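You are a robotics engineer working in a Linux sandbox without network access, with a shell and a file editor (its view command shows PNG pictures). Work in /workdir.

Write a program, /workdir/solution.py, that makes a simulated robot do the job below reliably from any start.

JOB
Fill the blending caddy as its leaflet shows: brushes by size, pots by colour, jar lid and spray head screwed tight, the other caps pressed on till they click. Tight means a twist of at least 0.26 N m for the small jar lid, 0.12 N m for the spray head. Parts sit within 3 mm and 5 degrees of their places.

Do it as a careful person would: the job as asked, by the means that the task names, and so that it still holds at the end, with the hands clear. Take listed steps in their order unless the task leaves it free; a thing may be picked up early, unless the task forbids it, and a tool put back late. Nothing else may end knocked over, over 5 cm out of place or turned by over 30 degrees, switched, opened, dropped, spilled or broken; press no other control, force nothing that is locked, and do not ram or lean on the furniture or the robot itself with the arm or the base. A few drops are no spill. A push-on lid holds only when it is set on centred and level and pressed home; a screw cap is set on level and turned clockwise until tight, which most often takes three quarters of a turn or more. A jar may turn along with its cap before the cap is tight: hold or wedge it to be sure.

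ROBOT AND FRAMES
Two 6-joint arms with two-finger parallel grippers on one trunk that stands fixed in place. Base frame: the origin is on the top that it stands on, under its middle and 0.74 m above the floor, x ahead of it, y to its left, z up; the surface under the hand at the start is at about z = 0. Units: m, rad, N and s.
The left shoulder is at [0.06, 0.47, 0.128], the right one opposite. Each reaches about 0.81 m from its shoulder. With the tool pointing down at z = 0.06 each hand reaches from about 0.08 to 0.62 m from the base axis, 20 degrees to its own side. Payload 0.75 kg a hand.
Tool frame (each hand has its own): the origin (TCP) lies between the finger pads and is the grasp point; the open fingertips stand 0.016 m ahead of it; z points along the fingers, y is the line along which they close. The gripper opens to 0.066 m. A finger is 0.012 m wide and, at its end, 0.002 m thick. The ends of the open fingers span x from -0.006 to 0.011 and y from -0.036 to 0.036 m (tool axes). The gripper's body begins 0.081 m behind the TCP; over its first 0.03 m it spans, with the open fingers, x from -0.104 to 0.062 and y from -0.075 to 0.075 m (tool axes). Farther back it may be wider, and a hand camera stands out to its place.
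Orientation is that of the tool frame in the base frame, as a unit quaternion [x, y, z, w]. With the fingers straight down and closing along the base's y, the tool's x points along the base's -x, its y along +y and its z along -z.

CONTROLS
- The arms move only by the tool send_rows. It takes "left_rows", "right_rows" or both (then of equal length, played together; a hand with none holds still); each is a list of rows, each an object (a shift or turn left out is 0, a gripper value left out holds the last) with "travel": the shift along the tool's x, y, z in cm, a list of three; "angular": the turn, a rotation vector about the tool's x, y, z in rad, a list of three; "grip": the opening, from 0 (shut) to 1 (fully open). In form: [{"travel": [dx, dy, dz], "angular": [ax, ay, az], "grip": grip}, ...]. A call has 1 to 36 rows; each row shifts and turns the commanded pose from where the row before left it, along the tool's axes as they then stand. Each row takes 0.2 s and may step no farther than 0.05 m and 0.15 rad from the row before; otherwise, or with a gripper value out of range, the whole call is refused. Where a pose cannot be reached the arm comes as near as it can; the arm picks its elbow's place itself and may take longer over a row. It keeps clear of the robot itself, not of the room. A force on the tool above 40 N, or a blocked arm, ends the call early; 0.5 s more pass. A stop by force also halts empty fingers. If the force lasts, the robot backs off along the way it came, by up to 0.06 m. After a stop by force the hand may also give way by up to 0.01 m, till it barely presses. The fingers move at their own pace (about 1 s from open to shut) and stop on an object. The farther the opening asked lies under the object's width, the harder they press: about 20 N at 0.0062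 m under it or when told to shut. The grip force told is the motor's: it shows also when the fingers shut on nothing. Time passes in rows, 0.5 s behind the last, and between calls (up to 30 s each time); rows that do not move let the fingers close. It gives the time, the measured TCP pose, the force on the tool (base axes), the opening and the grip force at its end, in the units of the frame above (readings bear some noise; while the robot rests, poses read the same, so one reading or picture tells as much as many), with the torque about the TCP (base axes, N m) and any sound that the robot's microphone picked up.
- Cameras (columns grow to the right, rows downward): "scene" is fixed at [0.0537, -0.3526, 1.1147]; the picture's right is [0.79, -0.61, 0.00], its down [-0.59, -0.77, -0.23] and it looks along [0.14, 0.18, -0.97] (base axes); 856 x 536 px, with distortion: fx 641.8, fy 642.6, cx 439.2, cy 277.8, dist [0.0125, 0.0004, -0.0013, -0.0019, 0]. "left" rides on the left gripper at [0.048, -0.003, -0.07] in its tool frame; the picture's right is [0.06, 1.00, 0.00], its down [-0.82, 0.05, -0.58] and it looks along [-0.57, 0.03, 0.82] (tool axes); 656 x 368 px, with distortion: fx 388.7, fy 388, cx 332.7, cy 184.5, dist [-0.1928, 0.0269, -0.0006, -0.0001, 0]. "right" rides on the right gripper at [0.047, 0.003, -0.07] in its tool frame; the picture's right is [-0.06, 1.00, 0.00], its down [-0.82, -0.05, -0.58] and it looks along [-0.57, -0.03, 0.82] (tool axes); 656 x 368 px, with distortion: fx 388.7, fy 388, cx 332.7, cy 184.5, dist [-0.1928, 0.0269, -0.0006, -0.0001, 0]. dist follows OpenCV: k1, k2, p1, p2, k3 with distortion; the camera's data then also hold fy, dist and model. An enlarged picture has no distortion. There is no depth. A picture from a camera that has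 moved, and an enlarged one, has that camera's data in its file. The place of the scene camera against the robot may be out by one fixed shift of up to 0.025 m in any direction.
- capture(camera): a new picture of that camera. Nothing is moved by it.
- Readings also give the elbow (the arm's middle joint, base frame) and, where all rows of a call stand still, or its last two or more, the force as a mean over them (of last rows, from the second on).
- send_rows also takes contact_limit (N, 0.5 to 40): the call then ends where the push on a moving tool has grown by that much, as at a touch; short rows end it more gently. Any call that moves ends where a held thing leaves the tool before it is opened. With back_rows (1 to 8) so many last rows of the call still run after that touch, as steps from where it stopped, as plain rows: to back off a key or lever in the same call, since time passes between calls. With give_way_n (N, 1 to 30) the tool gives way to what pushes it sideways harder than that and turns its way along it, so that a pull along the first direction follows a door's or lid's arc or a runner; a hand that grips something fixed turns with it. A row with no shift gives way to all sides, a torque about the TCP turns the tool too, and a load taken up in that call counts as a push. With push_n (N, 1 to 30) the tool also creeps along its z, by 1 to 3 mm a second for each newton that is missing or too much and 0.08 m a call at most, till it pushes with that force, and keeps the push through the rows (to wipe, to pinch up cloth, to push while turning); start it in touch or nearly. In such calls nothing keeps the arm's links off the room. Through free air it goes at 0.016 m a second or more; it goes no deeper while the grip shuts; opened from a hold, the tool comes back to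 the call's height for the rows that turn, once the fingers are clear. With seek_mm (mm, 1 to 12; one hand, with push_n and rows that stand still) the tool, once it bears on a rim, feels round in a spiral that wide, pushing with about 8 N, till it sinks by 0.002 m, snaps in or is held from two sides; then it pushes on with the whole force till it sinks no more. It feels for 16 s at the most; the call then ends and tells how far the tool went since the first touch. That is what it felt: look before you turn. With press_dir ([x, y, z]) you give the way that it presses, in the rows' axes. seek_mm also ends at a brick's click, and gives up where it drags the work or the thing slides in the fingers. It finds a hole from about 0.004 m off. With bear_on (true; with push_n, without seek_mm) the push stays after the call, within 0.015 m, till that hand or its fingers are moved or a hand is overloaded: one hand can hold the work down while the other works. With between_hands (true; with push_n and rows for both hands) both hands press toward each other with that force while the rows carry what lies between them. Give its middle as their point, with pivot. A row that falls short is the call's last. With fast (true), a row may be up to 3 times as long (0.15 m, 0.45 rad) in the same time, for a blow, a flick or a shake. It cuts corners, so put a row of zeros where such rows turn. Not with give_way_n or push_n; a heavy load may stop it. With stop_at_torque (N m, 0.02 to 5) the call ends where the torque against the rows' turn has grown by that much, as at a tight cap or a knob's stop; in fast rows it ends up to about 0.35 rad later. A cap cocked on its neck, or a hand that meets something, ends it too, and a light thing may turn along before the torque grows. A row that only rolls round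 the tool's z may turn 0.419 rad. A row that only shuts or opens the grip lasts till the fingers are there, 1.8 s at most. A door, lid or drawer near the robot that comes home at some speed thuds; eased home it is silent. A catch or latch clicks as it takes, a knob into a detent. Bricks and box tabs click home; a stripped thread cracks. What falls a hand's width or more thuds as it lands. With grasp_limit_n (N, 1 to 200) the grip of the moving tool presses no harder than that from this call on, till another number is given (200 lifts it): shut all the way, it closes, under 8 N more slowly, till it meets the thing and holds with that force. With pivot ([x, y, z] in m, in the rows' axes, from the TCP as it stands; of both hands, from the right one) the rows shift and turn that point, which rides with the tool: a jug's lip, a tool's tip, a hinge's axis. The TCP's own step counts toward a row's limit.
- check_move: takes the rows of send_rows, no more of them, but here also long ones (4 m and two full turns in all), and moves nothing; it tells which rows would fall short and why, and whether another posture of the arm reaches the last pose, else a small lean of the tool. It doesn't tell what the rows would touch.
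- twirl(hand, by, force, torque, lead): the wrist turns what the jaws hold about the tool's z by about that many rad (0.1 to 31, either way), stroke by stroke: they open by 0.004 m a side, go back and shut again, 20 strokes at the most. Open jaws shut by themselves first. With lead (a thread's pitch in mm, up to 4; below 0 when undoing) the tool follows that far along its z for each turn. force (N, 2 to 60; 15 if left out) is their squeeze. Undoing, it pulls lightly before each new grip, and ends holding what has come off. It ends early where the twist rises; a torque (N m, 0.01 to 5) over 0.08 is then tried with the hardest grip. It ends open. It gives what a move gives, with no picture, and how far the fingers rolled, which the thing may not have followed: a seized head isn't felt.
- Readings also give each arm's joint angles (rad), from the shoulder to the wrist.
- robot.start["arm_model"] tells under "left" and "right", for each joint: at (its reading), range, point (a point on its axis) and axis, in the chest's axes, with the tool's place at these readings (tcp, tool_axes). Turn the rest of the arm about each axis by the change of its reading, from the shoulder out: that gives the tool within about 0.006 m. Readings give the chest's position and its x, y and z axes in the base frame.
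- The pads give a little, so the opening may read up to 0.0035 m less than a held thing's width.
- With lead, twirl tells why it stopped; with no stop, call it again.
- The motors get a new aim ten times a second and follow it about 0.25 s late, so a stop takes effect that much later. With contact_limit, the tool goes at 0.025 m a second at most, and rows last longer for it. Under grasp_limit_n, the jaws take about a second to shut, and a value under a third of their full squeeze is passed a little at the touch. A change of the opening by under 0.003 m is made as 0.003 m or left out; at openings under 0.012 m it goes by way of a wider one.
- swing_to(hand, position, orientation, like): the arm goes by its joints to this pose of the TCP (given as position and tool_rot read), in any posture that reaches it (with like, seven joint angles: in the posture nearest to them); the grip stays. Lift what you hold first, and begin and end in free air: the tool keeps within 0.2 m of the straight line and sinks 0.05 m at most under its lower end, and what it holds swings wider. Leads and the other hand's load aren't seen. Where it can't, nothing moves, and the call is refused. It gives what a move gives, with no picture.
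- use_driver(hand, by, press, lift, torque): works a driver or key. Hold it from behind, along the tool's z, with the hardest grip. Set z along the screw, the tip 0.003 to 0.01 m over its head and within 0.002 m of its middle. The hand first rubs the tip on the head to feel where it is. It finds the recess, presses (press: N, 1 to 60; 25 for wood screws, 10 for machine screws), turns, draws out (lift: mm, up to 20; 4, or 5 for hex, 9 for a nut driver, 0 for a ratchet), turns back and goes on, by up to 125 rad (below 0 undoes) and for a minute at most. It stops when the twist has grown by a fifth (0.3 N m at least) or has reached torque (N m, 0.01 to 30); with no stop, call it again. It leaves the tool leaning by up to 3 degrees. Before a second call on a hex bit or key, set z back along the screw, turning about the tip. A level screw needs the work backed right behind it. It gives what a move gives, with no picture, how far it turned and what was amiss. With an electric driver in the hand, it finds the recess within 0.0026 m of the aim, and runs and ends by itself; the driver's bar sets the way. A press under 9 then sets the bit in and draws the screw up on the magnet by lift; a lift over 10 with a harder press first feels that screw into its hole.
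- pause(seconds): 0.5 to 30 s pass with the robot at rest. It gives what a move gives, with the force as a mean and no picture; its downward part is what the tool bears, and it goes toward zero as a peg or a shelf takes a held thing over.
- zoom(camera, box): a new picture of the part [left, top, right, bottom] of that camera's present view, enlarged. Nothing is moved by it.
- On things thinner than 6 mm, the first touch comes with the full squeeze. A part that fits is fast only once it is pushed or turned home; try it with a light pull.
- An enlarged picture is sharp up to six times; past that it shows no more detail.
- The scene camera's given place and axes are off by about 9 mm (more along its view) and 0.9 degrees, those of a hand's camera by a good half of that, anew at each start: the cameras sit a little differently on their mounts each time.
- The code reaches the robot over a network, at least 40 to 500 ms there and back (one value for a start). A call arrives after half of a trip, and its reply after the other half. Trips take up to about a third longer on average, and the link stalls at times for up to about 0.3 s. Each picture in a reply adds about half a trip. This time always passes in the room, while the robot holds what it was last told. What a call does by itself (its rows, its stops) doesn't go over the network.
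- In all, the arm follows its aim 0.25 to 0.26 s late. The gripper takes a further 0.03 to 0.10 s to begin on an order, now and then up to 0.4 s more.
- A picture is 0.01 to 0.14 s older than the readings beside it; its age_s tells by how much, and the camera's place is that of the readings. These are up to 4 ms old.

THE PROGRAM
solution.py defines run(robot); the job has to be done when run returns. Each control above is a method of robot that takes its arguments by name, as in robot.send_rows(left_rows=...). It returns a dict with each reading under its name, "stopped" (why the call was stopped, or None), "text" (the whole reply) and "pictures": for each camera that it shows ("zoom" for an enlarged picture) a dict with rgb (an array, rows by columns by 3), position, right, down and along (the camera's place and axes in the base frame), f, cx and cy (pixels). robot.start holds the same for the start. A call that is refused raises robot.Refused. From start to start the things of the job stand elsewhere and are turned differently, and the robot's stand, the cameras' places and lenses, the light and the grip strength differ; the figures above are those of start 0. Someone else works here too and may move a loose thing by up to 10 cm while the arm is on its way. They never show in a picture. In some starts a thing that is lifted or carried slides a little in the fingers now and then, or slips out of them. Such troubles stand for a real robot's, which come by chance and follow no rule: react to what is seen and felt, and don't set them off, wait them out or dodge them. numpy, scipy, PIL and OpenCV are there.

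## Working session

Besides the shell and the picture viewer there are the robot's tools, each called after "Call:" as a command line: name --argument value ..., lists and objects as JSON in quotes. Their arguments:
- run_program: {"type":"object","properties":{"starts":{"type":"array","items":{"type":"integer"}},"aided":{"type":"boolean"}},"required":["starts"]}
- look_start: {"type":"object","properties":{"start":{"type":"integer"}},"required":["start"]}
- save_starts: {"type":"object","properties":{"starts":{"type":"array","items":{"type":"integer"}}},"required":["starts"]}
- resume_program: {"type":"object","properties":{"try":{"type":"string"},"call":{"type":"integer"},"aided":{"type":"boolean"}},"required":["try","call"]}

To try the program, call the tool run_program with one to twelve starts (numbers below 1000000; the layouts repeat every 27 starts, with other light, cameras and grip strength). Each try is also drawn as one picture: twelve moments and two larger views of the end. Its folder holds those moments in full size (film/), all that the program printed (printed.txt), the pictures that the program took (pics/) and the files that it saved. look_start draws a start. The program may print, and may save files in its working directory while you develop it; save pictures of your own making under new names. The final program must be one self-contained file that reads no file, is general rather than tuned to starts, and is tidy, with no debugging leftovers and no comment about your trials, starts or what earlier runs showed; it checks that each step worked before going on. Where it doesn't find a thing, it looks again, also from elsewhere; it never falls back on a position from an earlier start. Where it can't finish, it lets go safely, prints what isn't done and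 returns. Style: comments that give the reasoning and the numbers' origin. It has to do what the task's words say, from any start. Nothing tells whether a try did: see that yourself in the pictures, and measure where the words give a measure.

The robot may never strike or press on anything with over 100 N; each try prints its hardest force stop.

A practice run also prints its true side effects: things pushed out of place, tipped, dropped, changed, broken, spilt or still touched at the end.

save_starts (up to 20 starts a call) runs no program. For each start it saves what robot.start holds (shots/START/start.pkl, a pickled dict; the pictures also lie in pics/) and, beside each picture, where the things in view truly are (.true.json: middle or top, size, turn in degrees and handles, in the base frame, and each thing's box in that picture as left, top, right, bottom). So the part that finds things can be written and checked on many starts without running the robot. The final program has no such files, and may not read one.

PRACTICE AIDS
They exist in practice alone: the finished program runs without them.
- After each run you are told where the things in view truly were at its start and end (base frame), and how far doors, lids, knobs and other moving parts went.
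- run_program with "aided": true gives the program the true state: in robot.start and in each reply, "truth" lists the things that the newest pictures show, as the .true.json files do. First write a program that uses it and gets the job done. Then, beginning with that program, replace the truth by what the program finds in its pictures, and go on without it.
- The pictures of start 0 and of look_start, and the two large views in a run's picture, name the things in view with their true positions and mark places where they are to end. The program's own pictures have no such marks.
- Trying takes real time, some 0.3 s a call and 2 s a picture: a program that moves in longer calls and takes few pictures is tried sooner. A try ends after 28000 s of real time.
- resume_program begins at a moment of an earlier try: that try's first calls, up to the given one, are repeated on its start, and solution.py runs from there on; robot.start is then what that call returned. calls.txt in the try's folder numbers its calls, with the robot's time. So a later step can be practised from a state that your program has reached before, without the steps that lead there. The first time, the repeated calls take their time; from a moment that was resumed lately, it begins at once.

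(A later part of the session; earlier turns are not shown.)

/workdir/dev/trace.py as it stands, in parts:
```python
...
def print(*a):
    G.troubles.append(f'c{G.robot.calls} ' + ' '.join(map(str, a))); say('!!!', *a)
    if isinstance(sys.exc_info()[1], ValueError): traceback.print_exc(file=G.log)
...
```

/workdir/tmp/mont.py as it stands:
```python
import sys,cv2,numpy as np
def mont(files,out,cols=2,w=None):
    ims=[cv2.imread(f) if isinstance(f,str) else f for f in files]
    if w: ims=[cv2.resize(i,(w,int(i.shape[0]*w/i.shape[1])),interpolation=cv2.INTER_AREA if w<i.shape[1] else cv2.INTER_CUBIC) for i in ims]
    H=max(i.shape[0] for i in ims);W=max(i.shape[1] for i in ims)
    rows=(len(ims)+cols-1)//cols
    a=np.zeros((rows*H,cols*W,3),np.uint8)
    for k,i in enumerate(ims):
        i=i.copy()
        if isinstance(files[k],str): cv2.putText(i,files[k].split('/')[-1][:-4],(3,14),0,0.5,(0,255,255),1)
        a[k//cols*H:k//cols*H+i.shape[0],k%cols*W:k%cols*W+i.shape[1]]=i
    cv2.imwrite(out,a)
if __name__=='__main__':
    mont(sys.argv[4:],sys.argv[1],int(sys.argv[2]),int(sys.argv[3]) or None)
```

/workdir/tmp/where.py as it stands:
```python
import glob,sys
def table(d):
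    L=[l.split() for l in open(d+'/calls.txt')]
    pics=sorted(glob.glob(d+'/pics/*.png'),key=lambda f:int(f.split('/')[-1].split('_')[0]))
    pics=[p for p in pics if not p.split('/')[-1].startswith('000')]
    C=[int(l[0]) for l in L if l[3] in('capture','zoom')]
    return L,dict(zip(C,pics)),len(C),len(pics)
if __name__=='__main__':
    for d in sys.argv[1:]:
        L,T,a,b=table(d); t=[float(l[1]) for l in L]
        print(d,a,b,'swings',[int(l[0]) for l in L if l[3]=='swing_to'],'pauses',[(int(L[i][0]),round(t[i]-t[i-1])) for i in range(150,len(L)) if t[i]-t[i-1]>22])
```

View /workdir/tmp/m1.png

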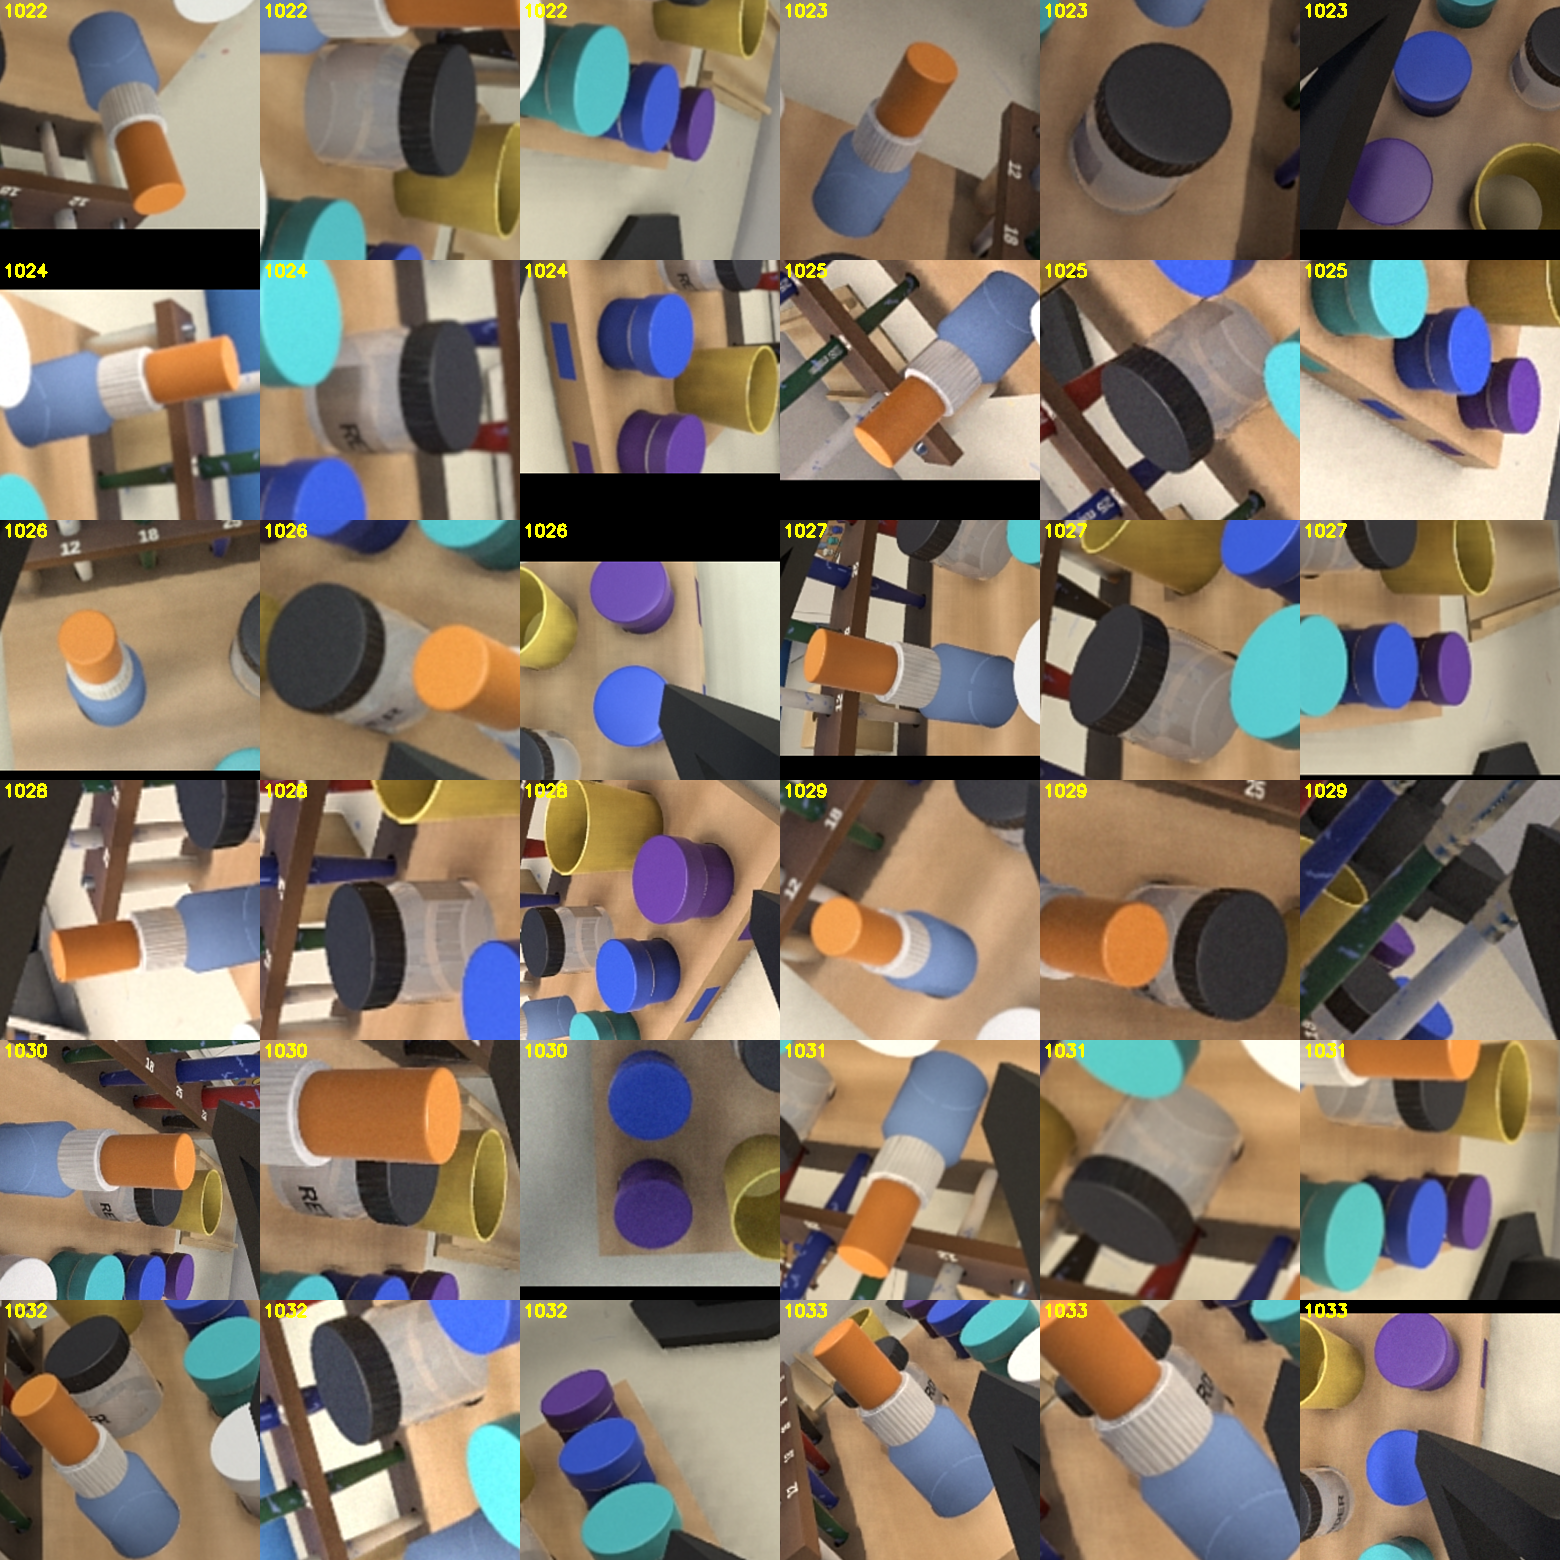

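```bash
cd /workdir/tmp; python3 - <<'E'
from where import table
from mont import mont
def near(s,c,b,a):
    L,T,_,_=table(f'../runs/072_start{s}'); ks=sorted(T); i=sum(k<c for k in ks); print(s,ks[i-b:i+a]); return [T[k] for k in ks[i-b:i+a]]
mont(near(1023,9999,4,0)+near(1029,9999,4,0)+near(1024,1434,1,3)+near(1026,1170,1,3),'m1.png',4,400)
mont(near(1029,259,1,3)+near(1029,301,2,2)+near(1029,444,2,2),'m2.png',4,400)
E
```

```text
1023 [1405, 1408, 1410, 1412]
1029 [2352, 2354, 2356, 2359]
1024 [1433, 1437, 1452, 1455]
1026 [1161, 1174, 1176, 1178]
1029 [251, 264, 267, 269]
1029 [290, 292, 305, 307]
1029 [437, 440, 449, 452]
```

View /workdir/tmp/m1.png

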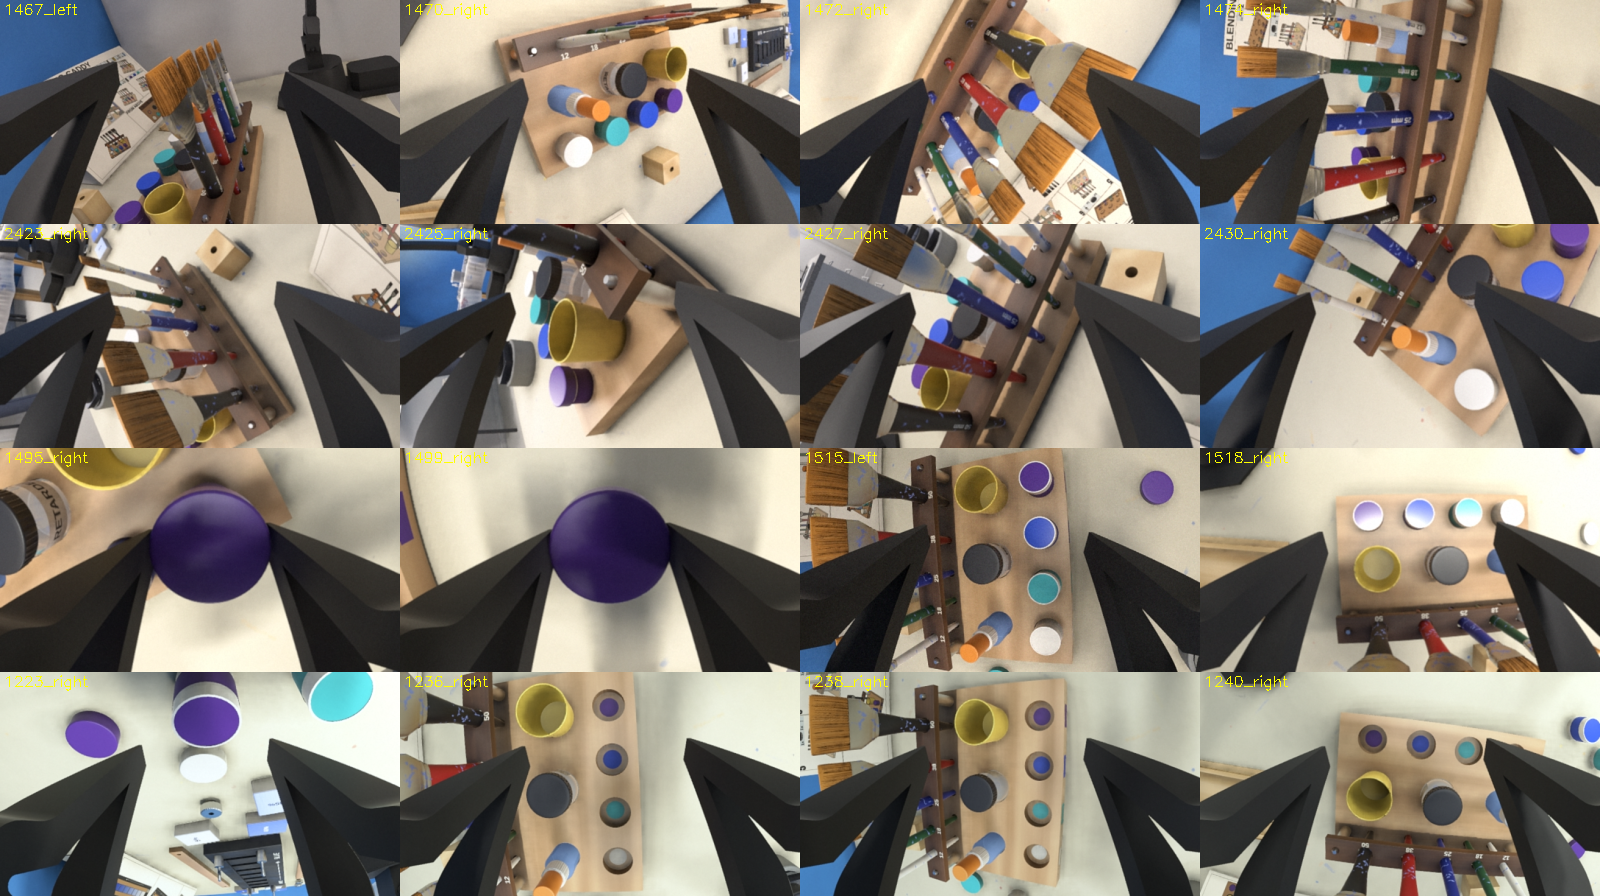

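View /workdir/tmp/m2.png

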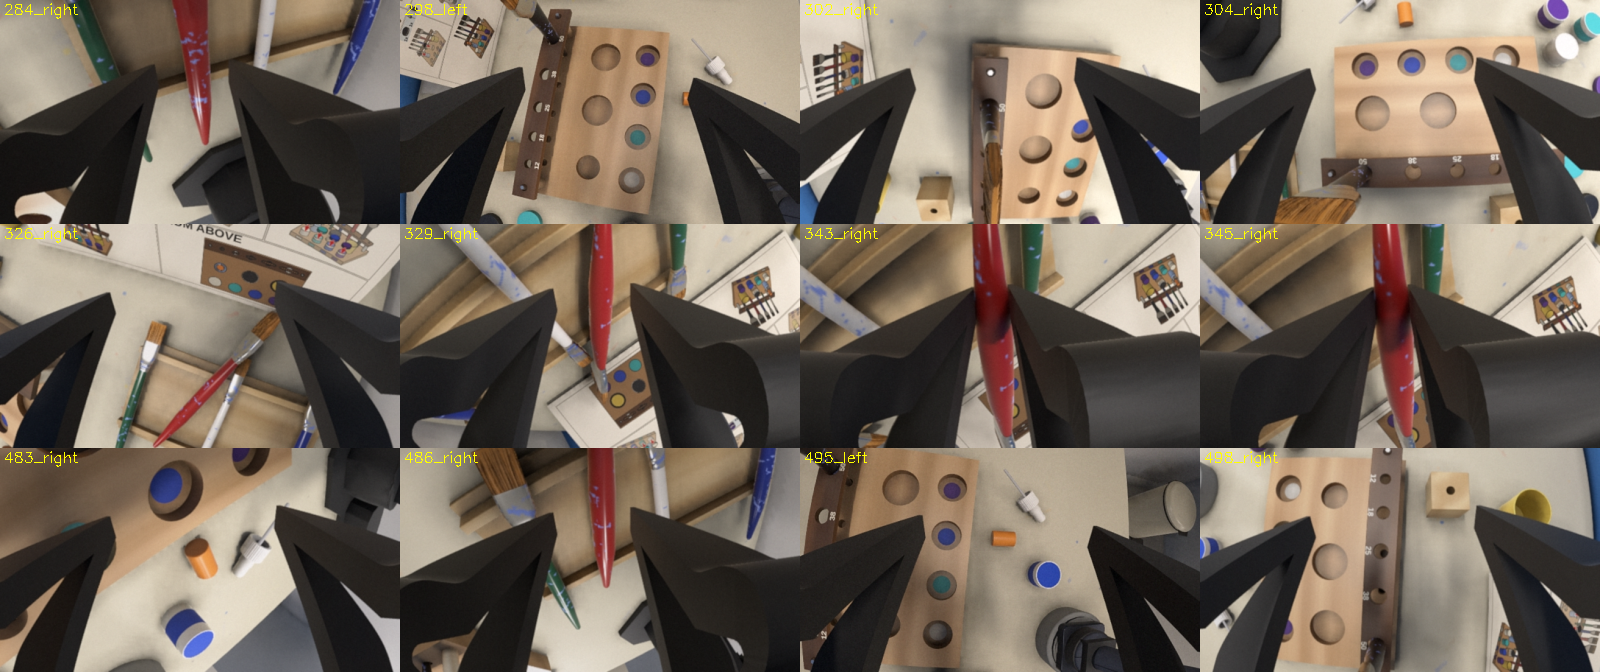

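```bash
cd /workdir/tmp; python3 - <<'E'
from where import table
from mont import mont
def near(s,c,b,a):
    L,T,_,_=table(f'../runs/072_start{s}'); ks=sorted(T); i=sum(k<c for k in ks); print(s,ks[i-b:i+a]); return [T[k] for k in ks[i-b:i+a]]
mont(near(1024,1288,1,0)+near(1024,1288,0,12)[-3:]+near(1029,1282,3,1),'m1.png',4,400)
E
cd ..; cmp solution.py runs/072_start1033/solution.py && cmp solution.py runs/070_start1009/solution.py && echo "same file as in the 24 tries"; python3 -c "import ast;ast.parse(open('solution.py').read())"; grep -nE "open\(|pickle|truth|imread|imwrite|\.load\(|time\.sleep" solution.py; grep -niE "#.*(trial|starts?\b|earlier run|practice|debug|todo)" solution.py; grep -n "print(" solution.py | cut -c1-130; wc -l solution.py
```

```text
1024 [1281]
1024 [1293, 1295, 1298, 1300, 1302, 1305, 1307, 1309, 1311, 1313, 1316, 1318]
1029 [968, 1071, 1177, 1285]
same file as in the 24 tries
121:# Link lengths and joint ranges of robot.start["arm_model"], for joint angles of zero with upper
1765:                print(f'A picture is left out: {trouble}.')
1830:            print('Trouble: the caddy has been moved.')
2632:        print(f'The {vessel.name} is tight: {reached:.2f} N m.')
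2715:                print(f'Trouble: {trouble}.')
2734:            print(f'Trouble: {trouble}.')
2775:        print(f'Not checked: the bristles of the {part.name} are not made out.')
2853:        print(f'Giving up: {trouble}.')
2856:    print('Not done: ' + ', '.join(missing) + '.' if missing else 'The caddy is filled.')
2856 solution.py
```

View /workdir/tmp/m1.png

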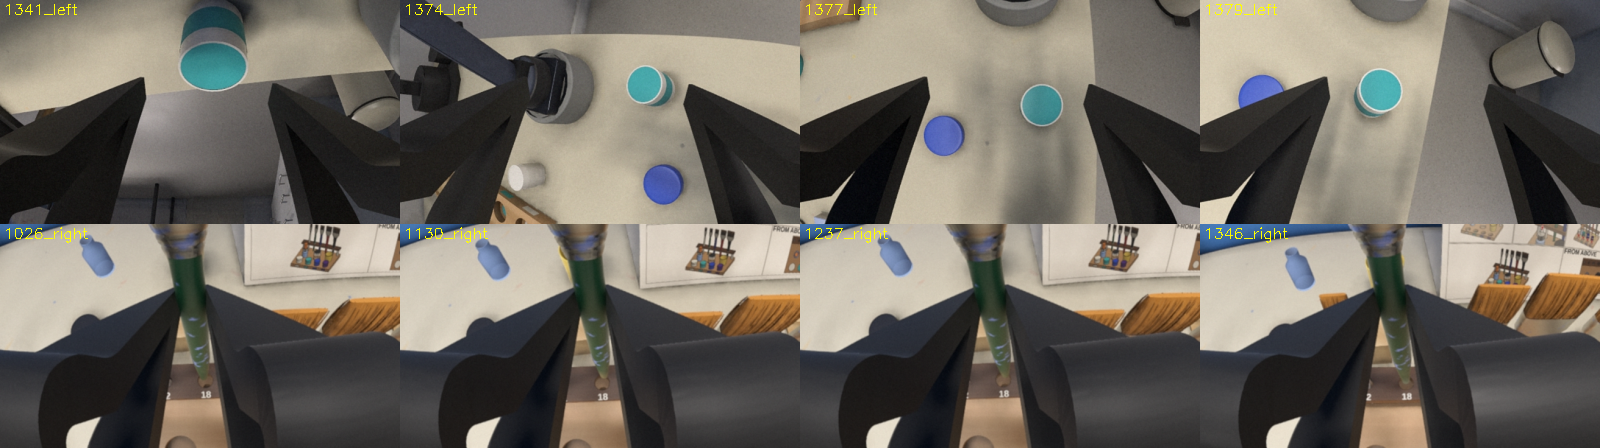

